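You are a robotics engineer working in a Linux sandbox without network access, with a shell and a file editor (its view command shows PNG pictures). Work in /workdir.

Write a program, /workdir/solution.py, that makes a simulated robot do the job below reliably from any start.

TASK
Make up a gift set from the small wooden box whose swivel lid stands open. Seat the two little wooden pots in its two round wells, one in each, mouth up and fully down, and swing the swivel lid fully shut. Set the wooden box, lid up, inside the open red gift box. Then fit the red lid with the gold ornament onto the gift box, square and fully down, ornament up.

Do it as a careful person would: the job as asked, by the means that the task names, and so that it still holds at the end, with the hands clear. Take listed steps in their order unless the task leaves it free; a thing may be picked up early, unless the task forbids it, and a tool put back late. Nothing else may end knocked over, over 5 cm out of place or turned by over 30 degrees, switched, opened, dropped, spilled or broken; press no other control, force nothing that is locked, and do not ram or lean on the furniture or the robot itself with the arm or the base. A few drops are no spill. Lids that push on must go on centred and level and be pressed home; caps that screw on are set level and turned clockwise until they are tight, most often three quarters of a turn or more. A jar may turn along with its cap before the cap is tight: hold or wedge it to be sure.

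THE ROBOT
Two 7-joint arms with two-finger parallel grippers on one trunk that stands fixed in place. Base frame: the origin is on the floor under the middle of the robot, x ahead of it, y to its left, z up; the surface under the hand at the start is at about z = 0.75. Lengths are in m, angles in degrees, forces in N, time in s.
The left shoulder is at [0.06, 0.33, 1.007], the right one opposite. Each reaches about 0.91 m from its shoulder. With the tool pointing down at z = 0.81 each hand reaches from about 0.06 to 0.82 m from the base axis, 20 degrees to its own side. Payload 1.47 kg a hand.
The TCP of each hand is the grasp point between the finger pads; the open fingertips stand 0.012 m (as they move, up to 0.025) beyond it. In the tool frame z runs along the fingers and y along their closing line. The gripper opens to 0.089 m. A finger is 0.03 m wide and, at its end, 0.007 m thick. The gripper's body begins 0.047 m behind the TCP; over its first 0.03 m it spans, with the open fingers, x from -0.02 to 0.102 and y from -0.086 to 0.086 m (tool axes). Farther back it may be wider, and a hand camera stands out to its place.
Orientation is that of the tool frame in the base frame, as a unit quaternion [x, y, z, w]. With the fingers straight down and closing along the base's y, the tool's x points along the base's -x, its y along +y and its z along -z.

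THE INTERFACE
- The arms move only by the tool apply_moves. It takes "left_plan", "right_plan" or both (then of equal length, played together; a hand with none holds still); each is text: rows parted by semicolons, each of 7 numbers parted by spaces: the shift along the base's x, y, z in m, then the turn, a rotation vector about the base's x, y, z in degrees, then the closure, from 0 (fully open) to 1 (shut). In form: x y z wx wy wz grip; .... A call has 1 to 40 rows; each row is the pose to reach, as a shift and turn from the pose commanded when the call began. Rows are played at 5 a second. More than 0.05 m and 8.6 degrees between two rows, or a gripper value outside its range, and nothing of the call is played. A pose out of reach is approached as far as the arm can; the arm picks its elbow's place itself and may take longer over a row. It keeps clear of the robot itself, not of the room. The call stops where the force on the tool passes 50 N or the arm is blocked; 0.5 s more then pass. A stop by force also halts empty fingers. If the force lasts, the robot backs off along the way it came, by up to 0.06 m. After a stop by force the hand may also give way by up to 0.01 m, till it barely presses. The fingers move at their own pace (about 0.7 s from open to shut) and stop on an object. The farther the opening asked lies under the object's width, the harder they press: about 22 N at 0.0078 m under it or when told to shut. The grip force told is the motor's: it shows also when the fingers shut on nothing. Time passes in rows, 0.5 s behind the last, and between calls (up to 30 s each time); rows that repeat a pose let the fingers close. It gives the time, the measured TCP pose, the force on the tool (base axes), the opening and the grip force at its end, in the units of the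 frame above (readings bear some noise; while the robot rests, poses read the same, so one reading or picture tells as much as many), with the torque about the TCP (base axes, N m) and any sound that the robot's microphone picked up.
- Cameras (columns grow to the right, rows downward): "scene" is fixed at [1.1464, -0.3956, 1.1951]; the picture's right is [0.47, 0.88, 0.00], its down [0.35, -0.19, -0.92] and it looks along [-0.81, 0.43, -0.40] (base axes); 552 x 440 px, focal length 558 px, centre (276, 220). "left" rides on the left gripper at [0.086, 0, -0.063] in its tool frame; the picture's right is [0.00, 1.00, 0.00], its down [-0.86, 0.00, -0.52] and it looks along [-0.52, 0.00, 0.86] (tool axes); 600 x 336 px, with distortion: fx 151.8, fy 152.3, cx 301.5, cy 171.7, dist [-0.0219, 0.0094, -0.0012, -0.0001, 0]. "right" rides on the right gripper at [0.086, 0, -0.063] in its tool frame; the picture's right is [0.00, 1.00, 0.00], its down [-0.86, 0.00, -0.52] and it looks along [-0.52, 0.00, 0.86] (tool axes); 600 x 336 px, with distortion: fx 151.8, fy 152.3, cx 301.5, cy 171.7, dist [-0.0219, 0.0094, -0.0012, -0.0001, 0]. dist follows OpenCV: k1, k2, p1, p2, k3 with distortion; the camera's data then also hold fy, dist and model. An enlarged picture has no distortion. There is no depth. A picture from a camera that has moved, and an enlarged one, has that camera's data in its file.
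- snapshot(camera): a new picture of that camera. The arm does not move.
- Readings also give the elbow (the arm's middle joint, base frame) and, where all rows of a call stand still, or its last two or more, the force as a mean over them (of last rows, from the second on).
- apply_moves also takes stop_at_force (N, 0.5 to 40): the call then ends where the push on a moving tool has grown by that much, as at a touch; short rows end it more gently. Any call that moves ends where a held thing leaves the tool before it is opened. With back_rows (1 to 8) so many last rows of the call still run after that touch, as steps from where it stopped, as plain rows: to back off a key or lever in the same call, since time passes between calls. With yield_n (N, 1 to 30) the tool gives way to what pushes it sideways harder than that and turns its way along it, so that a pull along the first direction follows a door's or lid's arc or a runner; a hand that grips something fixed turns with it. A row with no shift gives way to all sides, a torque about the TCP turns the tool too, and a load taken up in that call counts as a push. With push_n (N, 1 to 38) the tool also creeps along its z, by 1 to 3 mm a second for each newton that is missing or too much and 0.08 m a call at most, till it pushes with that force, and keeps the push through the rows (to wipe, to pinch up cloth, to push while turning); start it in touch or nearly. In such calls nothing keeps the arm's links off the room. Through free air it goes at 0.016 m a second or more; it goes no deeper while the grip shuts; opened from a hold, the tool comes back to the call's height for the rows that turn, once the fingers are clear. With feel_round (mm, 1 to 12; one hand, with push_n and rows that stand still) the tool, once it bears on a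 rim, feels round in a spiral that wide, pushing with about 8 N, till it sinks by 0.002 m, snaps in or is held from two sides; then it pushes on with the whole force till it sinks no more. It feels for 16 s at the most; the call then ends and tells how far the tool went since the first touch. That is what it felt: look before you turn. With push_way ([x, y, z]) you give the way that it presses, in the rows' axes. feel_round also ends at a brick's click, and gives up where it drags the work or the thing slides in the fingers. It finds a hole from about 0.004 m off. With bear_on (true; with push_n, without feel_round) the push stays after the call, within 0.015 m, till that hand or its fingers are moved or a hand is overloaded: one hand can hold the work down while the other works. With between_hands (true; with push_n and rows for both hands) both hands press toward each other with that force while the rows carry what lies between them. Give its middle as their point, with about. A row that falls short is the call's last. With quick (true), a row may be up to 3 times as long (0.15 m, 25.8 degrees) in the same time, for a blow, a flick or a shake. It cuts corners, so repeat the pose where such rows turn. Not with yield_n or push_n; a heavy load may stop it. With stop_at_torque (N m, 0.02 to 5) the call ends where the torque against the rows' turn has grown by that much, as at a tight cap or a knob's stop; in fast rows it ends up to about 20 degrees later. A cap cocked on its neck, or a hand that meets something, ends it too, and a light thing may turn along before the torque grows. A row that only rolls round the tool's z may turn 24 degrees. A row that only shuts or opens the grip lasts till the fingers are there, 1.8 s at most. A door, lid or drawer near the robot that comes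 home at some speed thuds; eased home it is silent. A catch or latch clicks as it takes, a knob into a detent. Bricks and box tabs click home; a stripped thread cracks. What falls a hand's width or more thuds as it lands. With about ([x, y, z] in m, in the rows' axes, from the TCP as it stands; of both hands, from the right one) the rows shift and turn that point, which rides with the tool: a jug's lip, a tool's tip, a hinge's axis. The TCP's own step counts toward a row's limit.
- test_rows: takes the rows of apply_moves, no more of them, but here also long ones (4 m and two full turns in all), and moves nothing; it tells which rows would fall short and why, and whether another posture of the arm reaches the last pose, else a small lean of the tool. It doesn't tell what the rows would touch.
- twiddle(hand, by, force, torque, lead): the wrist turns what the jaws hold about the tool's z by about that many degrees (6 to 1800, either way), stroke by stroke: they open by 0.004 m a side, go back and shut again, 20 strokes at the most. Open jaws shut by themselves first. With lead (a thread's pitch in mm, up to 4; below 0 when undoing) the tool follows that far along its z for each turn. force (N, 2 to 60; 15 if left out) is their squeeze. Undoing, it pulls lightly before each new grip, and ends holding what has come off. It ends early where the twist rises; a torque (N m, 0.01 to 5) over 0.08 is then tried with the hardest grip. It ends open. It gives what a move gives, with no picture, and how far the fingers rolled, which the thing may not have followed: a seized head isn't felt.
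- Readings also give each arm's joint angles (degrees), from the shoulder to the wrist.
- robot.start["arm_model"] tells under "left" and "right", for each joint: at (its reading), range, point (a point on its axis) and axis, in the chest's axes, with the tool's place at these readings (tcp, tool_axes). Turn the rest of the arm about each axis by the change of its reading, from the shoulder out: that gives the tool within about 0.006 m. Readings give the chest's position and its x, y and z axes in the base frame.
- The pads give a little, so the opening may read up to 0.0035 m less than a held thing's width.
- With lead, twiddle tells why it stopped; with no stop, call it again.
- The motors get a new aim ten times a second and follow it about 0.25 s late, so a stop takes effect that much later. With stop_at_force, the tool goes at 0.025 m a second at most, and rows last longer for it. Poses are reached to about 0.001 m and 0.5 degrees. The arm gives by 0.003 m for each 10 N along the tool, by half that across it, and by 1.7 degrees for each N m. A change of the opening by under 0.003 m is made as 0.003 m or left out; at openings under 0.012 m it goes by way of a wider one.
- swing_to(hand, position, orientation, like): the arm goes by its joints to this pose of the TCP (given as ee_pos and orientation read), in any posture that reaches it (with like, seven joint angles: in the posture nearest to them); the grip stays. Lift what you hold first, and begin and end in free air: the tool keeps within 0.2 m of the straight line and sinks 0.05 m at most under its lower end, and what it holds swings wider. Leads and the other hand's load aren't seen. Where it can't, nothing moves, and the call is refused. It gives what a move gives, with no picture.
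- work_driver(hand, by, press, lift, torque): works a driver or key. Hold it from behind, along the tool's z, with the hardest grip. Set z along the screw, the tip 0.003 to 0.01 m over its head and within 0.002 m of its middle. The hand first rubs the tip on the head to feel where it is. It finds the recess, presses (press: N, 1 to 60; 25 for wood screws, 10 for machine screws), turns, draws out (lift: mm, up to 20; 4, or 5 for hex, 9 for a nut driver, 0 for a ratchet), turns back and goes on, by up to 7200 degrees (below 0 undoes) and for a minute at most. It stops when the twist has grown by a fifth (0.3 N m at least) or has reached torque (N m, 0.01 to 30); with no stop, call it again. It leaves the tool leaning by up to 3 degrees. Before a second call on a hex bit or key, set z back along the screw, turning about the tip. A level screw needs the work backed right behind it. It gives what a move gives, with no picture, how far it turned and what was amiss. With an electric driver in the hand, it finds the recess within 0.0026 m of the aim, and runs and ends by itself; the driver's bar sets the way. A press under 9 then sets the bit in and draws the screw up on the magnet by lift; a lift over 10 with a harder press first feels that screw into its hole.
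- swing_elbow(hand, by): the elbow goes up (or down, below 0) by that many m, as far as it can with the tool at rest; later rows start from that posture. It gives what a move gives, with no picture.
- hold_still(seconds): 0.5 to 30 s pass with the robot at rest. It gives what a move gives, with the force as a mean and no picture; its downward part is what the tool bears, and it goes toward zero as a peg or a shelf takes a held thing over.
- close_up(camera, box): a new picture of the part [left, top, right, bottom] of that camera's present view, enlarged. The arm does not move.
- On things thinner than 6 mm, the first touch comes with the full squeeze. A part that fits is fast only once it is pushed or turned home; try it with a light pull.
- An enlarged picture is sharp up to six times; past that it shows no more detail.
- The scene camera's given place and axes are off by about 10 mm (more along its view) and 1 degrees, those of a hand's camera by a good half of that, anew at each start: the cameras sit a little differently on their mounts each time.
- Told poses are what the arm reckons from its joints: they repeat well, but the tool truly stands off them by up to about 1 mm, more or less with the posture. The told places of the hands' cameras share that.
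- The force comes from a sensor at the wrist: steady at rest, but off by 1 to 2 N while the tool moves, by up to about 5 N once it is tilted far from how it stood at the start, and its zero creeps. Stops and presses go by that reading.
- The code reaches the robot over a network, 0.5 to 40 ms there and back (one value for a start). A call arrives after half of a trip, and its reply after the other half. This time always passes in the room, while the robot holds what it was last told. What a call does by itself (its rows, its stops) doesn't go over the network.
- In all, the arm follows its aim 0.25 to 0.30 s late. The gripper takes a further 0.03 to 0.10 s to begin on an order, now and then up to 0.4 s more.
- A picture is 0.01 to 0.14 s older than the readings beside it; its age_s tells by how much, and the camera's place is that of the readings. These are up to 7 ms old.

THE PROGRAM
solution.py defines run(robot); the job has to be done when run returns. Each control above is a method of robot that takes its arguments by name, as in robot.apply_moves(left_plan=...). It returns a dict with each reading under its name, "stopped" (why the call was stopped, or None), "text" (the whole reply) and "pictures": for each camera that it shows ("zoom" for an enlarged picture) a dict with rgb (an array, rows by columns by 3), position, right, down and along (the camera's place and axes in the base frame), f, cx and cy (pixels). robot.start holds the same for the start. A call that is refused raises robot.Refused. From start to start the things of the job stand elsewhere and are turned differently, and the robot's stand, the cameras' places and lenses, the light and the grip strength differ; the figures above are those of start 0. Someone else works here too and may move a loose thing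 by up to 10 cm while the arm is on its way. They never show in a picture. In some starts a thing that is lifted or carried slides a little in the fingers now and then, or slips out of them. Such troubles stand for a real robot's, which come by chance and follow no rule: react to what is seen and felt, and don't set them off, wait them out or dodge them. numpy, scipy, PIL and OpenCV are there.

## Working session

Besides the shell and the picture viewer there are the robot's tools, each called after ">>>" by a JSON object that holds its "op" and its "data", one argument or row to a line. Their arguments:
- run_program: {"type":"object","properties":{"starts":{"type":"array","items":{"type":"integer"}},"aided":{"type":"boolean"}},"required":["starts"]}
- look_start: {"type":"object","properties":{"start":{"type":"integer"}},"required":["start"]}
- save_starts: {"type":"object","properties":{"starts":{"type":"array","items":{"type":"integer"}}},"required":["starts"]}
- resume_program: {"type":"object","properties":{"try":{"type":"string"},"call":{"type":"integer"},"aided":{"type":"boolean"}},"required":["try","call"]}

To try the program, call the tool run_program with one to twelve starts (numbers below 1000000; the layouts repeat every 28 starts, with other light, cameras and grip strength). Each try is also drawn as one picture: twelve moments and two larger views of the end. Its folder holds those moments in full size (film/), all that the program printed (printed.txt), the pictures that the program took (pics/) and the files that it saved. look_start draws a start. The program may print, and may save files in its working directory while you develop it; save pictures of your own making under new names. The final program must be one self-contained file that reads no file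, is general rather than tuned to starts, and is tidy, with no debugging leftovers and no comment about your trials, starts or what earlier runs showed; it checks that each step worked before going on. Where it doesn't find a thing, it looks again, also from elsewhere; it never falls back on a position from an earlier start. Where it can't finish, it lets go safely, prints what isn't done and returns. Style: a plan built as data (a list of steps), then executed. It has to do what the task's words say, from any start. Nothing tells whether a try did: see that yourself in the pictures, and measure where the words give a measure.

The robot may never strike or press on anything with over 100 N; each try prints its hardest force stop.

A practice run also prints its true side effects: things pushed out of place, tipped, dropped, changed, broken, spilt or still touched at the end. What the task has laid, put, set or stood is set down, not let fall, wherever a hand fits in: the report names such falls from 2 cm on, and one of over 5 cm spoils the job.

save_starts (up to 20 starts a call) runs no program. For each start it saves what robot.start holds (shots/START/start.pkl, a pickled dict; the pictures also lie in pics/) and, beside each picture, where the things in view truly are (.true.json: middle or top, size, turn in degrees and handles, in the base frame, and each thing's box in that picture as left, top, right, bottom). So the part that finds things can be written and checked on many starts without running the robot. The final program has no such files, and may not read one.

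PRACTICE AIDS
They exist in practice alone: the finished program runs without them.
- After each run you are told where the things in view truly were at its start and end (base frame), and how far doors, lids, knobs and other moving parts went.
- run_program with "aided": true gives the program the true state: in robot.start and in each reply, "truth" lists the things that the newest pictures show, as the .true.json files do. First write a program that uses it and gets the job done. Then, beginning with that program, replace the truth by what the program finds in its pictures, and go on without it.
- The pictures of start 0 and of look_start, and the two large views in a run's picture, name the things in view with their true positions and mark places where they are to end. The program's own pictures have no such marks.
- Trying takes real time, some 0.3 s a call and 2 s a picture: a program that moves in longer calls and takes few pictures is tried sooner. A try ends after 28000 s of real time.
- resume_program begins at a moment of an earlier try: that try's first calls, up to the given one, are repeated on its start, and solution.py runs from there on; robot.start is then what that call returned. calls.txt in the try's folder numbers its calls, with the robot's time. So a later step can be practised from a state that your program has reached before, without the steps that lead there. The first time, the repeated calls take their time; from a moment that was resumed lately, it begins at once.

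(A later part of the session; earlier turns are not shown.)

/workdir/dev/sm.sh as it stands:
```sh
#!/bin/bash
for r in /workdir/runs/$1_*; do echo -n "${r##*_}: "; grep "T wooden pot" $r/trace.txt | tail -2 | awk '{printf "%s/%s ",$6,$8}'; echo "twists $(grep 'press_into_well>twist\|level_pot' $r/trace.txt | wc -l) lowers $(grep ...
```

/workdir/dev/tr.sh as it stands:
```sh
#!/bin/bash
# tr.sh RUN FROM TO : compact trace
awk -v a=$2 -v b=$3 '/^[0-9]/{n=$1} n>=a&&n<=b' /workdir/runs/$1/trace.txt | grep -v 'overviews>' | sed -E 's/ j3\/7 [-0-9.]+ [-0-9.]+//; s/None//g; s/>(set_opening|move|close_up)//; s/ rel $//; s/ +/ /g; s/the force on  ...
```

>>> {"op": "run_program", "data": {
  "starts": [10,11,12,13,14,15,16,17,18,19,20,21],
  "aided": true
}}

```text
start 10: the program ran to its end; ended at 318 s after 195 calls; force stops 0; side effects: none; picture: runs/024_start10/film.png
truly, at the start (base frame, m): wooden pot middle [0.539, -0.359, 0.758], turned 81.0 degrees; pin end well top [0.651, -0.219, 0.752], turned 35.0 degrees; wooden pot middle [0.514, -0.101, 0.758], turned 150.0 degrees; free end well top [0.689, -0.193, 0.752], turned 35.0 degrees; swivel lid middle [0.596, -0.246, 0.78], turned to 120.0 degrees (shut 0.0, open 135.0); filled wooden box middle [0.67, -0.206, 0.763], turned 35.0 degrees; red gift box top [0.62, 0.03, 0.753], turned 90.0 degrees; red gift box lid middle [0.509, 0.329, 0.777], turned 159.0 degrees; red gift box middle [0.62, 0.03, 0.77], turned 90.0 degrees; wrapped parcel middle [0.813, 0.142, 0.801], turned 89.0 degrees; wrapped parcel middle [0.81, 0.035, 0.801], turned 91.0 degrees; wrapped parcel middle [0.811, 0.14, 0.767], turned 89.0 degrees; wrapped parcel middle [0.81, 0.033, 0.767], turned 90.0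 degrees; wrapped parcel middle [0.806, -0.081, 0.834], turned 92.0 degrees
truly, at the end (base frame, m): pin end well top [0.621, 0.009, 0.756], turned 91.0 degrees; free end well top [0.62, 0.055, 0.756], turned 91.0 degrees; swivel lid middle [0.621, 0.032, 0.784], turned to 0.0 degrees (shut 0.0, open 135.0); filled wooden box middle [0.621, 0.032, 0.767], turned 91.0 degrees; red gift box top [0.62, 0.03, 0.753], turned 90.0 degrees; red gift box lid middle [0.62, 0.031, 0.783], turned 90.0 degrees; cut sheet of wrapping foil middle [0.53, -0.75, 0.75], its own corners [[0.624, -0.825, 0.751], [0.616, -0.665, 0.751], [0.436, -0.675, 0.75], [0.445, -0.834, 0.75]], 100% lying open
truly, parts that move: swivel lid turns from 0 (shut) to 135 (open) degrees: 120 at the start, -0 to 120.4 on the way, 0 at the end; swivel lid turns from 0 (shut) to 135 (open) degrees: 120 at the start, 120 to 120 on the way, 120 at the end; swivel lid turns from 0 (shut) to 135 (open) degrees: 0 at the start, 0 to 0 on the way, 0 at the end
seat a pot in the well by the pin: the pot slipped out of the fingers
seat a pot in the other well: the pot slipped out of the fingers
The gift set is made up.
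cpu 42

start 11: the program ran to its end; ended at 186 s after 130 calls; force stops 0; side effects: none; picture: runs/024_start11/film.png
truly, at the start (base frame, m): wooden pot middle [0.558, -0.329, 0.758], turned 37.0 degrees; pin end well top [0.651, -0.15, 0.752], turned 90.0 degrees; wooden pot middle [0.502, -0.295, 0.758], turned 100.0 degrees; free end well top [0.651, -0.104, 0.752], turned 90.0 degrees; swivel lid middle [0.641, -0.211, 0.78], turned to 120.0 degrees (shut 0.0, open 135.0); filled wooden box middle [0.651, -0.127, 0.763], turned 90.0 degrees; red gift box top [0.62, 0.03, 0.753], turned 90.0 degrees; red gift box lid middle [0.601, 0.258, 0.777], turned 77.0 degrees; red gift box middle [0.62, 0.03, 0.77], turned 90.0 degrees; wrapped parcel middle [0.813, 0.142, 0.801], turned 89.0 degrees; wrapped parcel middle [0.81, 0.035, 0.801], turned 91.0 degrees
truly, at the end (base frame, m): pin end well top [0.621, 0.006, 0.756], turned 90.0 degrees; free end well top [0.621, 0.052, 0.756], turned 90.0 degrees; swivel lid middle [0.621, 0.029, 0.784], turned to 0.0 degrees (shut 0.0, open 135.0); filled wooden box middle [0.621, 0.029, 0.767], turned 90.0 degrees; red gift box top [0.62, 0.03, 0.753], turned 90.0 degrees; red gift box lid middle [0.62, 0.03, 0.783], turned 90.0 degrees; cut sheet of wrapping foil middle [0.53, -0.75, 0.75], its own corners [[0.624, -0.825, 0.751], [0.616, -0.665, 0.751], [0.436, -0.675, 0.75], [0.445, -0.834, 0.75]], 100% lying open
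truly, parts that move: swivel lid turns from 0 (shut) to 135 (open) degrees: 120 at the start, 0 to 120.2 on the way, 0 at the end; swivel lid turns from 0 (shut) to 135 (open) degrees: 120 at the start, 120 to 120 on the way, 120 at the end; swivel lid turns from 0 (shut) to 135 (open) degrees: 0 at the start, 0 to 0 on the way, 0 at the end
The gift set is made up.
cpu 18

start 12: the program ran to its end; ended at 239 s after 166 calls; force stops 0; side effects: none; picture: runs/024_start12/film.png
truly, at the start (base frame, m): wooden pot middle [0.411, -0.333, 0.758], turned 20.0 degrees; pin end well top [0.558, -0.244, 0.752], turned 98.0 degrees; wooden pot middle [0.448, -0.28, 0.758], turned -6.0 degrees; free end well top [0.552, -0.199, 0.752], turned 98.0 degrees; swivel lid middle [0.557, -0.306, 0.78], turned to 120.0 degrees (shut 0.0, open 135.0); filled wooden box middle [0.555, -0.222, 0.763], turned 98.0 degrees; red gift box top [0.57, 0.08, 0.753], turned 90.0 degrees; red gift box lid middle [0.525, 0.334, 0.777], turned -13.0 degrees; red gift box middle [0.57, 0.08, 0.77], turned 90.0 degrees; wrapped parcel middle [0.76, 0.085, 0.801], turned 91.0 degrees; wrapped parcel middle [0.756, -0.031, 0.834], turned 92.0 degrees; wrapped parcel middle [0.763, 0.192, 0.801], turned 89.0 degrees; wrapped parcel middle [0.76, 0.083, 0.767], turned 90.0 degrees; wrapped parcel middle [0.755, -0.03, 0.801], turned 92.0 degrees; wrapped parcel middle [0.761, 0.19, 0.767], turned 89.0 degrees; wrapped parcel middle [0.766, -0.237, 0.868], turned 93.0 degrees
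truly, at the end (base frame, m): pin end well top [0.574, 0.057, 0.756], turned 90.0 degrees; free end well top [0.574, 0.102, 0.756], turned 90.0 degrees; swivel lid middle [0.574, 0.079, 0.784], turned to 0.0 degrees (shut 0.0, open 135.0); filled wooden box middle [0.574, 0.079, 0.767], turned 90.0 degrees; red gift box top [0.573, 0.079, 0.753], turned 90.0 degrees; red gift box lid middle [0.574, 0.078, 0.783], turned -90.0 degrees; cut sheet of wrapping foil middle [0.48, -0.7, 0.75], its own corners [[0.574, -0.775, 0.751], [0.566, -0.615, 0.751], [0.386, -0.625, 0.75], [0.395, -0.784, 0.75]], 100% lying open
truly, parts that move: swivel lid turns from 0 (shut) to 135 (open) degrees: 120 at the start, 0 to 120 on the way, 0 at the end; swivel lid turns from 0 (shut) to 135 (open) degrees: 120 at the start, 120 to 120 on the way, 120 at the end; swivel lid turns from 0 (shut) to 135 (open) degrees: 0 at the start, 0 to 0 on the way, 0 at the end; swivel lid turns from 0 (shut) to 135 (open) degrees: -0 at the start, -0 to -0 on the way, -0 at the end; swivel lid turns from 0 (shut) to 135 (open) degrees: 0 at the start, 0 to 0 on the way, 0 at the end
set the wooden box in the gift box: the gift box is not where it was
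The gift set is made up.
cpu 28

start 13: the program ran to its end; ended at 238 s after 156 calls; force stops 0; side effects: none; picture: runs/024_start13/film.png
truly, at the start (base frame, m): wooden pot middle [0.552, -0.395, 0.758], turned 123.0 degrees; pin end well top [0.583, -0.334, 0.752], turned 2.0 degrees; wooden pot middle [0.486, -0.332, 0.758], turned -29.0 degrees; free end well top [0.629, -0.332, 0.752], turned 2.0 degrees; swivel lid middle [0.522, -0.325, 0.78], turned to 120.0 degrees (shut 0.0, open 135.0); filled wooden box middle [0.606, -0.333, 0.763], turned 2.0 degrees; red gift box top [0.57, -0.02, 0.753], turned 90.0 degrees; red gift box lid middle [0.541, 0.245, 0.777], turned 127.0 degrees; red gift box middle [0.57, -0.02, 0.77], turned 90.0 degrees; wrapped parcel middle [0.766, -0.338, 0.868], turned 93.0 degrees; wrapped parcel middle [0.756, -0.131, 0.834], turned 92.0 degrees; wrapped parcel middle [0.76, -0.016, 0.801], turned 90.0 degrees; wrapped parcel middle [0.765, -0.338, 0.834], turned 93.0 degrees; wrapped parcel middle [0.755, -0.13, 0.801], turned 92.0 degrees; wrapped parcel middle [0.76, -0.017, 0.767], turned 90.0 degrees; wrapped parcel middle [0.763, 0.092, 0.801], turned 89.0 degrees
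truly, at the end (base frame, m): pin end well top [0.55, -0.02, 0.756], turned 0.0 degrees; free end well top [0.596, -0.02, 0.756], turned 0.0 degrees; swivel lid middle [0.573, -0.02, 0.784], turned to 0.0 degrees (shut 0.0, open 135.0); filled wooden box middle [0.573, -0.02, 0.767], turned 0.0 degrees; red gift box top [0.571, -0.02, 0.753], turned 90.0 degrees; red gift box lid middle [0.572, -0.02, 0.783], turned 90.0 degrees; cut sheet of wrapping foil middle [0.48, -0.8, 0.75], its own corners [[0.574, -0.875, 0.751], [0.566, -0.715, 0.751], [0.386, -0.725, 0.75], [0.394, -0.885, 0.75]], 100% lying open
truly, parts that move: swivel lid turns from 0 (shut) to 135 (open) degrees: 120 at the start, -0 to 120.4 on the way, 0 at the end; swivel lid turns from 0 (shut) to 135 (open) degrees: 120 at the start, 120 to 120 on the way, 120 at the end; swivel lid turns from 0 (shut) to 135 (open) degrees: 0 at the start, 0 to 0 on the way, 0 at the end
fit the red lid on the gift box: the fingers did not close on the red lid
The gift set is made up.
cpu 21

start 14: the program ran to its end; ended at 260 s after 173 calls; force stops 0; side effects: red box was pushed out of place; picture: runs/024_start14/film.png
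truly, at the start (base frame, m): wooden pot middle [0.537, -0.47, 0.758], turned 12.0 degrees; pin end well top [0.453, -0.209, 0.752], turned 83.0 degrees; wooden pot middle [0.45, -0.009, 0.758], turned -20.0 degrees; free end well top [0.459, -0.163, 0.752], turned 83.0 degrees; swivel lid middle [0.436, -0.268, 0.78], turned to 120.0 degrees (shut 0.0, open 135.0); filled wooden box middle [0.456, -0.186, 0.763], turned 83.0 degrees; red gift box top [0.62, -0.02, 0.753], turned 90.0 degrees; red gift box lid middle [0.51, 0.312, 0.777], turned -16.0 degrees; red gift box middle [0.62, -0.02, 0.77], turned 90.0 degrees; wrapped parcel middle [0.816, -0.338, 0.868], turned 93.0 degrees; wrapped parcel middle [0.815, -0.338, 0.834], turned 93.0 degrees; wrapped parcel middle [0.813, -0.338, 0.801], turned 92.0 degrees; wrapped parcel middle [0.809, -0.234, 0.834], turned 92.0 degrees
truly, at the end (base frame, m): pin end well top [0.643, -0.113, 0.756], turned 112.0 degrees; free end well top [0.625, -0.071, 0.756], turned 112.0 degrees; swivel lid middle [0.634, -0.092, 0.784], turned to 0.0 degrees (shut 0.0, open 135.0); filled wooden box middle [0.634, -0.092, 0.767], turned 112.0 degrees; red gift box top [0.636, -0.096, 0.753], turned 113.0 degrees; red gift box lid middle [0.636, -0.096, 0.783], turned -67.0 degrees; cut sheet of wrapping foil middle [0.53, -0.8, 0.75], its own corners [[0.624, -0.875, 0.751], [0.616, -0.715, 0.751], [0.436, -0.725, 0.75], [0.444, -0.885, 0.75]], 100% lying open
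truly, parts that move: swivel lid turns from 0 (shut) to 135 (open) degrees: 120 at the start, -0 to 120 on the way, 0 at the end; swivel lid turns from 0 (shut) to 135 (open) degrees: 120 at the start, 120 to 120 on the way, 120 at the end; swivel lid turns from 0 (shut) to 135 (open) degrees: 0 at the start, 0 to 0 on the way, 0 at the end
fit the red lid on the gift box: the gift box is not where it was
fit the red lid on the gift box: the left hand cannot get there
The gift set is made up.
cpu 24

start 15: the program ran to its end; ended at 204 s after 133 calls; force stops 0; side effects: none; picture: runs/024_start15/film.png
truly, at the start (base frame, m): wooden pot middle [0.661, -0.486, 0.758], turned -163.0 degrees; pin end well top [0.61, -0.204, 0.752], turned 92.0 degrees; wooden pot middle [0.523, -0.335, 0.758], turned 135.0 degrees; free end well top [0.608, -0.158, 0.752], turned 92.0 degrees; swivel lid middle [0.602, -0.265, 0.78], turned to 120.0 degrees (shut 0.0, open 135.0); filled wooden box middle [0.609, -0.181, 0.763], turned 92.0 degrees; red gift box top [0.67, -0.02, 0.753], turned 90.0 degrees; red gift box lid middle [0.605, 0.239, 0.777], turned -125.0 degrees; red gift box middle [0.67, -0.02, 0.77], turned 90.0 degrees; wrapped parcel middle [0.866, -0.337, 0.868], turned 93.0 degrees
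truly, at the end (base frame, m): pin end well top [0.671, -0.043, 0.756], turned 91.0 degrees; free end well top [0.67, 0.003, 0.756], turned 91.0 degrees; swivel lid middle [0.67, -0.02, 0.784], turned to 0.0 degrees (shut 0.0, open 135.0); filled wooden box middle [0.67, -0.02, 0.767], turned 91.0 degrees; red gift box top [0.67, -0.02, 0.753], turned 90.0 degrees; red gift box lid middle [0.67, -0.019, 0.783], turned -90.0 degrees
truly, parts that move: swivel lid turns from 0 (shut) to 135 (open) degrees: 120 at the start, 0 to 120.5 on the way, 0 at the end; swivel lid turns from 0 (shut) to 135 (open) degrees: 120 at the start, 120 to 120 on the way, 120 at the end; swivel lid turns from 0 (shut) to 135 (open) degrees: 0 at the start, 0 to 0 on the way, 0 at the end
The gift set is made up.
cpu 18

start 16: the program ran to its end; ended at 293 s after 189 calls; force stops 0; side effects: none; picture: runs/024_start16/film.png
truly, at the start (base frame, m): wooden pot middle [0.655, -0.479, 0.758], turned -166.0 degrees; pin end well top [0.52, -0.351, 0.752], turned -23.0 degrees; wooden pot middle [0.659, -0.291, 0.758], turned 111.0 degrees; free end well top [0.562, -0.369, 0.752], turned -23.0 degrees; swivel lid middle [0.468, -0.318, 0.78], turned to 120.0 degrees (shut 0.0, open 135.0); filled wooden box middle [0.541, -0.36, 0.763], turned -23.0 degrees; red gift box top [0.62, -0.02, 0.753], turned 90.0 degrees; red gift box lid middle [0.578, 0.237, 0.777], turned 78.0 degrees; red gift box middle [0.62, -0.02, 0.77], turned 90.0 degrees; wrapped parcel middle [0.806, -0.131, 0.834], turned 92.0 degrees; wrapped parcel middle [0.81, -0.015, 0.801], turned 91.0 degrees; wrapped parcel middle [0.816, -0.337, 0.868], turned 93.0 degrees; wrapped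 parcel middle [0.813, 0.092, 0.801], turned 89.0 degrees; wrapped parcel middle [0.806, -0.13, 0.801], turned 92.0 degrees
truly, at the end (base frame, m): pin end well top [0.601, -0.025, 0.756], turned 0.0 degrees; free end well top [0.647, -0.025, 0.756], turned 0.0 degrees; swivel lid middle [0.624, -0.025, 0.784], turned to 0.0 degrees (shut 0.0, open 135.0); filled wooden box middle [0.624, -0.025, 0.767], turned 0.0 degrees; red gift box top [0.622, -0.025, 0.753], turned 90.0 degrees; red gift box lid middle [0.622, -0.024, 0.783], turned 90.0 degrees; cut sheet of wrapping foil middle [0.53, -0.8, 0.75], its own corners [[0.624, -0.875, 0.751], [0.616, -0.715, 0.751], [0.436, -0.725, 0.75], [0.445, -0.884, 0.75]], 100% lying open
truly, parts that move: swivel lid turns from 0 (shut) to 135 (open) degrees: 120 at the start, -0 to 120.8 on the way, 0 at the end; swivel lid turns from 0 (shut) to 135 (open) degrees: 120 at the start, 120 to 120 on the way, 120 at the end; swivel lid turns from 0 (shut) to 135 (open) degrees: 0 at the start, 0 to 0 on the way, 0 at the end
set the wooden box in the gift box: the gift box is not where it was
fit the red lid on the gift box: the red lid slipped out of the fingers
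The gift set is made up.
cpu 35

start 17: the program ran to its end; ended at 254 s after 159 calls; force stops 0; side effects: none; picture: runs/024_start17/film.png
truly, at the start (base frame, m): wooden pot middle [0.439, -0.024, 0.758], turned 77.0 degrees; pin end well top [0.528, -0.387, 0.752], turned 8.0 degrees; wooden pot middle [0.448, -0.132, 0.758], turned -94.0 degrees; free end well top [0.573, -0.381, 0.752], turned 8.0 degrees; swivel lid middle [0.466, -0.386, 0.78], turned to 120.0 degrees (shut 0.0, open 135.0); filled wooden box middle [0.55, -0.384, 0.763], turned 8.0 degrees; red gift box top [0.57, 0.03, 0.753], turned 90.0 degrees; red gift box lid middle [0.558, 0.379, 0.777], turned 36.0 degrees; red gift box middle [0.57, 0.03, 0.77], turned 90.0 degrees; wrapped parcel middle [0.766, -0.287, 0.868], turned 93.0 degrees; wrapped parcel middle [0.756, -0.081, 0.834], turned 92.0 degrees; wrapped parcel middle [0.765, -0.288, 0.834], turned 93.0 degrees; wrapped parcel middle [0.76, 0.035, 0.801], turned 91.0 degrees; wrapped parcel middle [0.756, -0.08, 0.801], turned 92.0 degrees; wrapped parcel middle [0.763, -0.288, 0.801], turned 92.0 degrees; wrapped parcel middle [0.76, -0.184, 0.834], turned 92.0 degrees
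truly, at the end (base frame, m): pin end well top [0.571, 0.009, 0.756], turned 90.0 degrees; free end well top [0.571, 0.054, 0.756], turned 90.0 degrees; swivel lid middle [0.571, 0.032, 0.784], turned to 0.1 degrees (shut 0.0, open 135.0); filled wooden box middle [0.571, 0.032, 0.767], turned 90.0 degrees; red gift box top [0.57, 0.03, 0.753], turned 90.0 degrees; red gift box lid middle [0.57, 0.03, 0.783], turned -90.0 degrees; cut sheet of wrapping foil middle [0.48, -0.75, 0.75], its own corners [[0.574, -0.825, 0.751], [0.566, -0.665, 0.751], [0.386, -0.675, 0.75], [0.395, -0.834, 0.75]], 100% lying open
truly, parts that move: swivel lid turns from 0 (shut) to 135 (open) degrees: 120 at the start, 0.1 to 120.1 on the way, 0.1 at the end; swivel lid turns from 0 (shut) to 135 (open) degrees: 120 at the start, -0 to 120 on the way, -0 at the end; swivel lid turns from 0 (shut) to 135 (open) degrees: 0 at the start, 0 to 0 on the way, 0 at the end; swivel lid turns from 0 (shut) to 135 (open) degrees: -0 at the start, -0 to 0.1 on the way, 0.1 at the end; swivel lid turns from 0 (shut) to 135 (open) degrees: 0.1 at the start, 0.1 to 0.1 on the way, 0.1 at the end
seat a pot in the other well: the fingers did not close on the pot
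The gift set is made up.
cpu 30

start 18: the program ran to its end; ended at 199 s after 131 calls; force stops 0; side effects: none; picture: runs/024_start18/film.png
truly, at the start (base frame, m): wooden pot middle [0.642, -0.273, 0.758], turned -162.0 degrees; pin end well top [0.522, -0.225, 0.752], turned -43.0 degrees; wooden pot middle [0.54, -0.135, 0.758], turned -61.0 degrees; free end well top [0.555, -0.256, 0.752], turned -43.0 degrees; swivel lid middle [0.484, -0.176, 0.78], turned to 120.0 degrees (shut 0.0, open 135.0); filled wooden box middle [0.538, -0.241, 0.763], turned -43.0 degrees; red gift box top [0.62, 0.08, 0.753], turned 90.0 degrees; red gift box lid middle [0.545, 0.378, 0.777], turned 169.0 degrees; red gift box middle [0.62, 0.08, 0.77], turned 90.0 degrees
truly, at the end (base frame, m): pin end well top [0.598, 0.08, 0.756], turned 0.0 degrees; free end well top [0.644, 0.08, 0.756], turned 0.0 degrees; swivel lid middle [0.621, 0.08, 0.784], turned to 0.0 degrees (shut 0.0, open 135.0); filled wooden box middle [0.621, 0.08, 0.767], turned 0.0 degrees; red gift box top [0.621, 0.08, 0.753], turned 90.0 degrees; red gift box lid middle [0.622, 0.079, 0.783], turned 90.0 degrees; cut sheet of wrapping foil middle [0.53, -0.7, 0.75], its own corners [[0.624, -0.775, 0.751], [0.616, -0.615, 0.751], [0.436, -0.625, 0.75], [0.445, -0.784, 0.75]], 100% lying open
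truly, parts that move: swivel lid turns from 0 (shut) to 135 (open) degrees: 120 at the start, -0 to 120.2 on the way, 0 at the end; swivel lid turns from 0 (shut) to 135 (open) degrees: 120 at the start, 120 to 120 on the way, 120 at the end; swivel lid turns from 0 (shut) to 135 (open) degrees: 0 at the start, 0 to 0 on the way, 0 at the end
The gift set is made up.
cpu 20

start 19: the program ran to its end; ended at 239 s after 149 calls; force stops 0; side effects: none; picture: runs/024_start19/film.png
truly, at the start (base frame, m): wooden pot middle [0.416, -0.016, 0.758], turned -41.0 degrees; pin end well top [0.4, -0.122, 0.752], turned -56.0 degrees; wooden pot middle [0.617, -0.217, 0.758], turned 61.0 degrees; free end well top [0.426, -0.16, 0.752], turned -56.0 degrees; swivel lid middle [0.375, -0.066, 0.78], turned to 120.0 degrees (shut 0.0, open 135.0); filled wooden box middle [0.413, -0.141, 0.763], turned -56.0 degrees; red gift box top [0.57, 0.08, 0.753], turned 90.0 degrees; red gift box lid middle [0.477, 0.36, 0.777], turned 16.0 degrees; red gift box middle [0.57, 0.08, 0.77], turned 90.0 degrees; wrapped parcel middle [0.766, -0.237, 0.868], turned 93.0 degrees; wrapped parcel middle [0.759, -0.134, 0.834], turned 92.0 degrees; wrapped parcel middle [0.765, -0.238, 0.834], turned 93.0 degrees; wrapped parcel middle [0.759, -0.133, 0.801], turned 91.0 degrees; wrapped parcel middle [0.763, -0.238, 0.801], turned 92.0 degrees; wrapped parcel middle [0.756, -0.031, 0.834], turned 92.0 degrees; wrapped parcel middle [0.757, -0.133, 0.767], turned 92.0 degrees
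truly, at the end (base frame, m): pin end well top [0.547, 0.08, 0.756], turned 0.0 degrees; free end well top [0.593, 0.08, 0.756], turned 0.0 degrees; swivel lid middle [0.57, 0.08, 0.784], turned to 0.0 degrees (shut 0.0, open 135.0); filled wooden box middle [0.57, 0.08, 0.767], turned 0.0 degrees; red gift box top [0.57, 0.08, 0.753], turned 90.0 degrees; red gift box lid middle [0.57, 0.079, 0.783], turned -90.0 degrees; cut sheet of wrapping foil middle [0.48, -0.7, 0.75], its own corners [[0.574, -0.775, 0.751], [0.566, -0.615, 0.751], [0.386, -0.625, 0.75], [0.395, -0.784, 0.75]], 100% lying open
truly, parts that move: swivel lid turns from 0 (shut) to 135 (open) degrees: 120 at the start, -0 to 120 on the way, 0 at the end; swivel lid turns from 0 (shut) to 135 (open) degrees: 120 at the start, 120 to 120 on the way, 120 at the end; swivel lid turns from 0 (shut) to 135 (open) degrees: 0 at the start, 0 to 0 on the way, 0 at the end; swivel lid turns from 0 (shut) to 135 (open) degrees: -0 at the start, -0 to -0 on the way, -0 at the end
The gift set is made up.
cpu 20

start 20: the program ran to its end; ended at 256 s after 170 calls; force stops 0; side effects: none; picture: runs/024_start20/film.png
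truly, at the start (base frame, m): wooden pot middle [0.509, -0.39, 0.758], turned 121.0 degrees; pin end well top [0.464, -0.132, 0.752], turned -101.0 degrees; wooden pot middle [0.597, -0.268, 0.758], turned 108.0 degrees; free end well top [0.455, -0.177, 0.752], turned -101.0 degrees; swivel lid middle [0.485, -0.074, 0.78], turned to 120.0 degrees (shut 0.0, open 135.0); filled wooden box middle [0.459, -0.155, 0.763], turned -101.0 degrees; red gift box top [0.57, 0.08, 0.753], turned 90.0 degrees; red gift box lid middle [0.476, 0.333, 0.777], turned 41.0 degrees; red gift box middle [0.57, 0.08, 0.77], turned 90.0 degrees; wrapped parcel middle [0.76, 0.085, 0.801], turned 91.0 degrees; wrapped parcel middle [0.756, -0.031, 0.834], turned 92.0 degrees; wrapped parcel middle [0.763, 0.192, 0.801], turned 89.0 degrees; wrapped parcel middle [0.755, -0.03, 0.801], turned 92.0 degrees; wrapped parcel middle [0.76, 0.083, 0.767], turned 90.0 degrees; wrapped parcel middle [0.761, 0.19, 0.767], turned 89.0 degrees; wrapped parcel middle [0.766, -0.237, 0.868], turned 93.0 degrees
truly, at the end (base frame, m): pin end well top [0.573, 0.101, 0.756], turned -90.0 degrees; free end well top [0.573, 0.056, 0.756], turned -90.0 degrees; swivel lid middle [0.574, 0.079, 0.784], turned to 0.1 degrees (shut 0.0, open 135.0); filled wooden box middle [0.573, 0.079, 0.767], turned -90.0 degrees; red gift box top [0.574, 0.078, 0.753], turned 90.0 degrees; red gift box lid middle [0.574, 0.078, 0.783], turned 90.0 degrees; cut sheet of wrapping foil middle [0.48, -0.7, 0.75], its own corners [[0.574, -0.775, 0.751], [0.566, -0.615, 0.751], [0.386, -0.625, 0.75], [0.395, -0.784, 0.75]], 100% lying open
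truly, parts that move: swivel lid turns from 0 (shut) to 135 (open) degrees: 120 at the start, -0 to 120 on the way, 0.1 at the end; swivel lid turns from 0 (shut) to 135 (open) degrees: 120 at the start, 120 to 120 on the way, 120 at the end; swivel lid turns from 0 (shut) to 135 (open) degrees: 0 at the start, 0 to 0 on the way, 0 at the end; swivel lid turns from 0 (shut) to 135 (open) degrees: -0 at the start, -0 to -0 on the way, -0 at the end; swivel lid turns from 0 (shut) to 135 (open) degrees: 0 at the start, 0 to 0 on the way, 0 at the end
seat a pot in the other well: the fingers did not close on the pot
The gift set is made up.
cpu 30

start 21: the program ran to its end; ended at 205 s after 132 calls; force stops 0; side effects: none; picture: runs/024_start21/film.png
truly, at the start (base frame, m): wooden pot middle [0.43, -0.163, 0.758], turned 159.0 degrees; pin end well top [0.516, -0.368, 0.752], turned -37.0 degrees; wooden pot middle [0.513, -0.107, 0.758], turned -24.0 degrees; free end well top [0.552, -0.396, 0.752], turned -37.0 degrees; swivel lid middle [0.473, -0.323, 0.78], turned to 120.0 degrees (shut 0.0, open 135.0); filled wooden box middle [0.534, -0.382, 0.763], turned -37.0 degrees; red gift box top [0.57, 0.03, 0.753], turned 90.0 degrees; red gift box lid middle [0.543, 0.243, 0.777], turned -89.0 degrees; red gift box middle [0.57, 0.03, 0.77], turned 90.0 degrees; wrapped parcel middle [0.766, -0.287, 0.868], turned 93.0 degrees; wrapped parcel middle [0.765, -0.288, 0.834], turned 93.0 degrees; swivel lid middle [0.824, -0.53, 0.866], turned to 0.0 degrees (shut 0.0, open 135.0); wrapped parcel middle [0.763, -0.288, 0.801], turned 92.0 degrees; cut sheet of wrapping foil middle [0.48, -0.75, 0.75], its own corners [[0.574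, -0.825, 0.751], [0.566, -0.665, 0.751], [0.386, -0.675, 0.75], [0.395, -0.834, 0.75]], 100% lying open; wrapped parcel middle [0.761, -0.288, 0.767], turned 93.0 degrees; wrapped parcel middle [0.82, -0.284, 0.834], turned 92.0 degrees
truly, at the end (base frame, m): pin end well top [0.548, 0.03, 0.756], turned 0.0 degrees; free end well top [0.594, 0.03, 0.756], turned 0.0 degrees; swivel lid middle [0.571, 0.03, 0.784], turned to 0.0 degrees (shut 0.0, open 135.0); filled wooden box middle [0.571, 0.03, 0.767], turned 0.0 degrees; red gift box top [0.57, 0.03, 0.753], turned 90.0 degrees; red gift box lid middle [0.571, 0.03, 0.783], turned -90.0 degrees; cut sheet of wrapping foil middle [0.48, -0.75, 0.75], its own corners [[0.574, -0.825, 0.751], [0.566, -0.665, 0.751], [0.386, -0.675, 0.75], [0.395, -0.834, 0.75]], 100% lying open
truly, parts that move: swivel lid turns from 0 (shut) to 135 (open) degrees: 120 at the start, 120 to 120 on the way, 120 at the end; swivel lid turns from 0 (shut) to 135 (open) degrees: 0 at the start, 0 to 0 on the way, 0 at the end; swivel lid turns from 0 (shut) to 135 (open) degrees: 120 at the start, -0 to 120.6 on the way, 0 at the end; swivel lid turns from 0 (shut) to 135 (open) degrees: 120 at the start, 120 to 120 on the way, 120 at the end; swivel lid turns from 0 (shut) to 135 (open) degrees: 120 at the start, 120 to 120 on the way, 120 at the end; swivel lid turns from 0 (shut) to 135 (open) degrees: -0 at the start, -0 to 0.1 on the way, -0 at the end; swivel lid turns from 0 (shut) to 135 (open) degrees: -0 at the start, -0 to -0 on the way, -0 at the end
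The gift set is made up.
cpu 19
```

```bash
cd /workdir; dev/sm.sh 024; for s in 14 12 20 16; do echo == $s; dev/tr.sh 024_start$s 10 300 | grep -v "check_load\|T wooden\|T swivel\| fit " | sed 's/fit_cover>//; s/pack_case>//' | cut -c1-130 | grep -B12 -m1 "T red gift box ("; done
```

```text
start10: 0.765)/0 0.765)/0 twists 0 lowers 1
start11: 0.765)/0 0.765)/0 twists 0 lowers 1
start12: 0.765)/0 0.765)/0 twists 0 lowers 2
start13: 0.765)/0 0.765)/0 twists 0 lowers 1
start14: 0.765)/0 0.765)/0 twists 0 lowers 1
start15: 0.765)/0 0.765)/0 twists 0 lowers 1
start16: 0.765)/0 0.765)/0 twists 0 lowers 4
start17: 0.765)/0 0.765)/0 twists 0 lowers 1
start18: 0.765)/0 0.765)/0 twists 0 lowers 1
start19: 0.765)/0 0.765)/0 twists 0 lowers 1
start20: 0.765)/0 0.765)/0 twists 0 lowers 2
start21: 0.765)/0 0.765)/0 twists 0 lowers 1
== 14
103 close_up calibrate
104 154.3 calibrate>swing [0.5815, -0.0227, 0.8998] yaw -9.1 w 0.0888
105 close_up calibrate
111 164.9 approach>travel [0.5093, 0.3106, 0.8738] yaw 164.6 w 0.038
112 close_up approach>look_at_cover>look_at_red
113 168.5 descend>feel [0.5082, 0.3131, 0.8153] yaw 164.5 w 0.038
114 169.8 pick_up>pinch [0.508, 0.3132, 0.8153] yaw 164.5 w 0.0236
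115 171.2 pick_up [0.5083, 0.3128, 0.8627] yaw 164.5 w 0.0236
116 173.9 approach>travel [0.6189, 0.0157, 0.8621] yaw 89.8 w 0.0236
117 close_up approach>sight_cover_and_gift
 T filled wooden box (0.634, -0.092, 0.767) 112.0 0 rel [107.7 -16.2 95. ]
 T red gift box lid (0.62, 0.012, 0.821) -89.0 5 rel [ 3.7 -1.5 41.1]
 T red gift box (0.636, -0.096, 0.77) 113.0 0 rel [111.7 -18.2 92. ]
== 12
153 221.1 lower_cover>feel [0.5719, 0.083, 0.8565] yaw 90.0 w 0.0235
154 222.2 lower_cover>feel [0.5707, 0.0841, 0.8564] yaw 90.0 w 0.0235
155 223.9 lower_cover>feel [0.5736, 0.0813, 0.8516] yaw 89.6 w 0.0235
156 226.2 lower_cover>feel [0.5735, 0.0813, 0.8263] yaw 89.6 w 0.0235
157 228.1 lower_cover>feel [0.574, 0.0817, 0.8224] yaw 89.6 w 0.0235 stopped in row 7 (left hand): FORCE
159 231.2 feel [0.5741, 0.0811, 0.8214] yaw 89.7 w 0.0235 stopped in row 8 (left hand): FORCE
161 233.1 release [0.5743, 0.0811, 0.8207] yaw 89.7 w 0.0253
162 234.3 release [0.5743, 0.0811, 0.8207] yaw 89.7 w 0.0392
163 235.4 rise [0.5739, 0.0809, 0.8717] yaw 89.7 w 0.0392
164 close_up look_at_cover>look_at_red
 T filled wooden box (0.574, 0.079, 0.767) 90.0 0 
 T red gift box lid (0.574, 0.078, 0.783) -90.0 0 
 T red gift box (0.573, 0.079, 0.77) 90.0 0 
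== 20
157 237.9 lower_cover>feel [0.5729, 0.0795, 0.8583] yaw 88.2 w 0.0237
158 238.9 lower_cover>feel [0.572, 0.08, 0.8577] yaw 88.2 w 0.0237
159 240.6 lower_cover>feel [0.5742, 0.0774, 0.8523] yaw 88.2 w 0.0237
160 242.9 lower_cover>feel [0.5745, 0.0771, 0.8273] yaw 88.2 w 0.0237
161 244.8 lower_cover>feel [0.5754, 0.0776, 0.8241] yaw 88.2 w 0.0237 stopped in row 7 (left hand): FORCE
163 248.2 feel [0.5752, 0.0772, 0.8224] yaw 88.2 w 0.0237 stopped in row 9 (left hand): FORCE
165 250.1 release [0.5751, 0.0772, 0.822] yaw 88.2 w 0.0252
166 251.3 release [0.5751, 0.0772, 0.822] yaw 88.2 w 0.0392
167 252.4 rise [0.575, 0.0774, 0.8714] yaw 88.2 w 0.0392
168 close_up look_at_cover>look_at_red
 T filled wooden box (0.573, 0.079, 0.767) -90.0 0 
 T red gift box lid (0.574, 0.078, 0.783) 90.0 0 
 T red gift box (0.574, 0.078, 0.77) 90.0 0 
== 16
152 241.0 lower_cover [0.6091, -0.0162, 0.8663] yaw 89.8 w 0.0236
153 243.4 lower_cover>feel [0.6093, -0.0165, 0.8549] yaw 89.8 w 0.0236
154 245.3 lower_cover>feel [0.6145, -0.0219, 0.8545] yaw 89.9 w 0.0236
155 246.5 lower_cover>feel [0.614, -0.0216, 0.8548] yaw 89.8 w 0.0236
156 248.3 lower_cover>feel [0.6165, -0.0231, 0.8504] yaw 89.7 w 0.0236
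157 250.6 lower_cover>feel [0.6167, -0.0234, 0.8257] yaw 89.7 w 0.0236
158 252.3 lower_cover>feel [0.6172, -0.0237, 0.8234] yaw 89.7 w 0.0236 stopped in row 6 (left hand): FORCE
160 254.7 approach>travel>rise [0.6161, -0.0241, 0.8652] yaw 89.7 w 0.0236
161 255.6 approach>travel [0.614, 0.0116, 0.8657] yaw 89.7 w 0.0236
162 close_up approach>sight_cover_and_gift
 T filled wooden box (0.622, -0.022, 0.767) 0.0 0 rel [34.1 -7.9 98.5]
 T red gift box lid (0.614, 0.014, 0.828) 90.0 0 rel [-2.2 0.1 37.7]
 T red gift box (0.62, -0.022, 0.77) 90.0 0 rel [34.1 -5.9 95.5]
```

View /workdir/runs/024_start14/film.png

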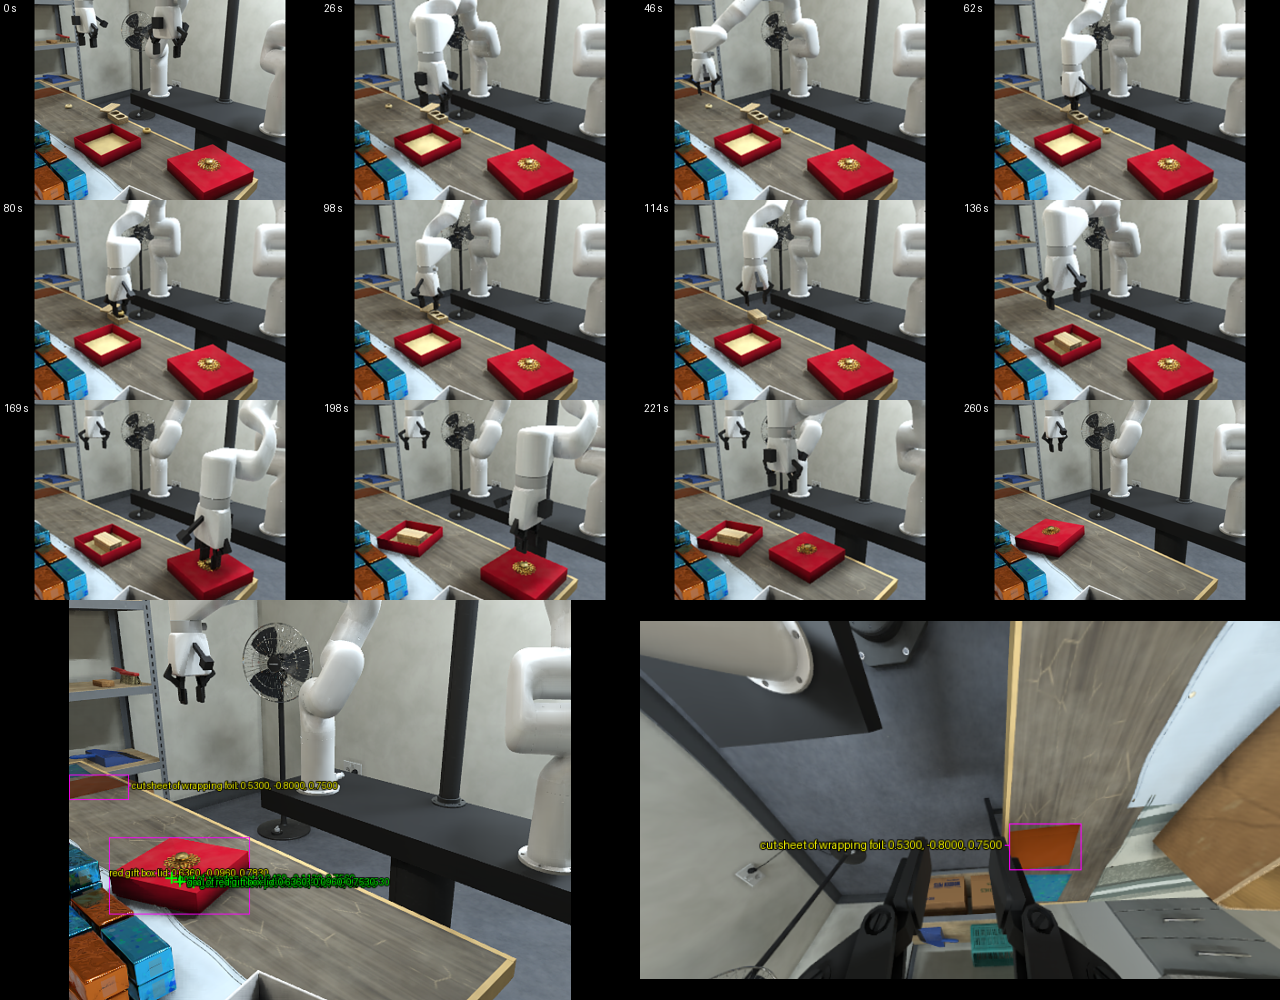

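```bash
cd /workdir; for s in 12 20 16; do echo == $s; dev/tr.sh 024_start$s 10 300 | grep -v "check_load\|T wooden\|T swivel\|T filled" | sed 's/fit_cover>//; s/pack_case>//' | cut -c1-130 | grep -A7 -m1 "sight_cover_and_gift"; done;  dev/tr.sh 024_start16 158 200 | grep -v "check_load\|T wooden\|T swivel\|T filled\| 0\.[0-7][0-9] [0-9.]* d" | sed 's/fit_cover>//' | cut -c1-110 | head -32;  for s in 12 16; do dev/tr.sh 024_start$s 10 300 | grep -A3 "close_up pack_case.*look_at_gift"| grep -v " T "|cut -c1-110; done
```

```text
== 12
144 close_up approach>sight_cover_and_gift
 T red gift box lid (0.571, 0.112, 0.825) -90.0 0 rel [ 2.2 0.5 38.2]
 fit Cover [0.5684 0.1123 0.8361] [90.3 0.2 -0.9] 1.00 98.0 d [-2.5 -1.2 0.1] 
 fit Cover [0.568 0.108 0.8317] [180.3 0.2 -1.1] 0.87 84.0 d [-2.9 -5.6 -4.3] 
 fit Gift [0.5684 0.0814 0.79 ] [89.8 0. 0. ] 1.00 32.0 d [-1.7 1.7 0. ] 
145 210.2 lower_cover [0.5721, 0.0829, 0.8631] yaw 89.8 w 0.0235
146 212.9 lower_cover>feel [0.5727, 0.0835, 0.8537] yaw 89.8 w 0.0235 stopped in row 10 (left hand): FORCE
148 214.7 approach>travel>rise [0.5718, 0.083, 0.8637] yaw 89.8 w 0.0235
== 20
148 close_up approach>sight_cover_and_gift
 T red gift box lid (0.571, 0.114, 0.823) 91.0 2 rel [-0.6 -1. 38.8]
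 fit Cover [0.5674 0.1137 0.8336] [91.3 0.2 -3.2] 1.00 93.0 d [-1.9 0.2 -1.6] 
 fit Cover [0.5756 0.11 0.8288] [181.3 -0. 3.5] 0.92 83.0 d [ 6.2 -3.5 -6.4] 
 fit Gift [0.5687 0.08 0.79 ] [89.8 0. 0. ] 1.00 35.0 d [-0. 0.2 0. ] 
149 226.0 lower_cover [0.573, 0.0791, 0.8644] yaw 88.4 w 0.0237
150 229.0 lower_cover>feel [0.573, 0.0792, 0.8539] yaw 88.3 w 0.0237 stopped in row 11 (left hand): FORCE
152 230.9 approach>travel>rise [0.5725, 0.0795, 0.8688] yaw 88.4 w 0.0237
== 16
144 close_up approach>sight_cover_and_gift
 T red gift box lid (0.617, 0.015, 0.825) 90.0 0 rel [-2.7 -0. 37.1]
 fit Cover [0.62 0.0132 0.8364] [90.3 -0.2 2.9] 0.99 97.0 d [3.2 0.1 0.4] 
 fit Cover [0.6235 0.0094 0.8322] [180.4 -0.2 5.4] 0.86 82.0 d [ 6.7 -3.8 -3.8] 
 fit Gift [ 0.619 -0.0209 0.79 ] [89.8 0. 0. ] 1.00 36.0 d [1.9 0.7 0. ] 
145 233.1 lower_cover [0.6144, -0.0212, 0.862] yaw 89.8 w 0.0236
146 235.9 lower_cover>feel [0.6149, -0.0215, 0.8503] yaw 89.8 w 0.0236
147 236.9 lower_cover>feel [0.6151, -0.0216, 0.85] yaw 89.8 w 0.0236 stopped in row 2 (left hand): FORCE
158 252.3 lower_cover>feel [0.6172, -0.0237, 0.8234] yaw 89.7 w 0.0236 stopped in row 6 (left hand): FORCE
160 254.7 approach>travel>rise [0.6161, -0.0241, 0.8652] yaw 89.7 w 0.0236
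161 255.6 approach>travel [0.614, 0.0116, 0.8657] yaw 89.7 w 0.0236
162 close_up approach>sight_cover_and_gift
 T red gift box lid (0.614, 0.014, 0.828) 90.0 0 rel [-2.2 0.1 37.7]
 T red gift box (0.62, -0.022, 0.77) 90.0 0 rel [34.1 -5.9 95.5]
 fit Cover [0.6168 0.0126 0.8397] [89.8 -0. 2.7] 0.96 96.0 d [-0.6 0.1 -0.1] 
 fit Cover [0.6201 0.0088 0.8355] [179.8 -0. 5.1] 0.86 83.0 d [ 2.7 -3.8 -4.3] 
 fit Gift [ 0.6186 -0.0226 0.79 ] [89.7 0. 0. ] 1.00 36.0 d [-0.5 -1.7 0. ] 
163 256.8 lower_cover [0.6094, -0.0182, 0.8661] yaw 89.8 w 0.0236
164 260.0 lower_cover>feel [0.6089, -0.0182, 0.8554] yaw 89.8 w 0.0236
165 262.1 lower_cover>feel [0.6149, -0.0249, 0.8546] yaw 89.8 w 0.0236
166 263.2 lower_cover>feel [0.6139, -0.0235, 0.8553] yaw 89.8 w 0.0236
167 264.7 lower_cover>feel [0.6148, -0.0252, 0.8534] yaw 89.6 w 0.0236 stopped in row 5 (left hand): FORCE
169 266.7 approach>travel>rise [0.6145, -0.0249, 0.8655] yaw 89.6 w 0.0236
170 267.9 approach>travel [0.614, 0.0095, 0.8661] yaw 89.5 w 0.0236
171 close_up approach>sight_cover_and_gift
 T red gift box lid (0.613, 0.012, 0.827) 90.0 3 rel [-2.4 0.6 39.1]
 T red gift box (0.62, -0.023, 0.77) 90.0 0 rel [32.6 -7.2 96. ]
 fit Cover [0.6132 0.0105 0.8383] [89.6 0.4 3.1] 0.99 99.0 d [-3.3 0.1 -1.7] 
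 fit Cover [0.6049 0.0068 0.8342] [179.3 0.4 -3.2] 0.82 81.0 d [-11.6 -3.6 -5.8] 
 fit Gift [ 0.6188 -0.0241 0.79 ] [89.7 0. 0. ] 1.00 36.0 d [ 0.3 -1.4 0. ] 
172 268.9 lower_cover [0.6127, -0.0185, 0.8678] yaw 89.5 w 0.0236
173 271.3 lower_cover>feel [0.6131, -0.0192, 0.8567] yaw 89.6 w 0.0236
174 273.4 lower_cover>feel [0.6191, -0.0257, 0.8574] yaw 89.6 w 0.0236
175 274.4 lower_cover>feel [0.6176, -0.0239, 0.8576] yaw 89.6 w 0.0236
176 276.1 lower_cover>feel [0.6204, -0.0265, 0.8526] yaw 89.8 w 0.0236
177 278.5 lower_cover>feel [0.6201, -0.0268, 0.827] yaw 89.8 w 0.0236
178 280.7 lower_cover>feel [0.6205, -0.0268, 0.8221] yaw 89.8 w 0.0236 stopped in row 8 (left hand): FORCE
180 283.8 feel [0.6205, -0.0269, 0.822] yaw 89.8 w 0.0236 stopped in row 8 (left hand): FORCE
182 285.8 release [0.6204, -0.0271, 0.8213] yaw 89.8 w 0.0255
183 286.9 release [0.6204, -0.027, 0.8213] yaw 89.8 w 0.0395
79 close_up pack_case>approach>look_at_gift>look_at_red
--
103 close_up pack_case>approach>look_at_gift>look_at_red
--
113 close_up pack_case>look_at_gift>look_at_red
 fit Gift [0.5702 0.0806 0.79 ] [90.2 0. 0. ] 0.87 84.0 d [-0.5 0.2 0. ] 
 fit Gift [0.5744 0.0767 0.79 ] [180.3 0. 0. ] 0.47 48.0 d [ 3.8 -3.7 0. ] 
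114 168.0 take_arm>park>rise [0.5711, 0.0802, 0.9193] yaw -89.6 w 0.0889
83 close_up pack_case>approach>look_at_gift>look_at_red
--
93 close_up pack_case>look_at_gift>look_at_red
 fit Gift [ 0.6174 -0.0199 0.79 ] [89.6 0. 0. ] 0.58 59.0 d [-1.6 0.2 0. ] 
 fit Gift [ 0.6214 -0.0159 0.79 ] [179.6 0. 0. ] 0.51 49.0 d [2.4 4.2 0. ] 
94 snapshot pack_case>look_at_gift>look_at_red>snapshot
```

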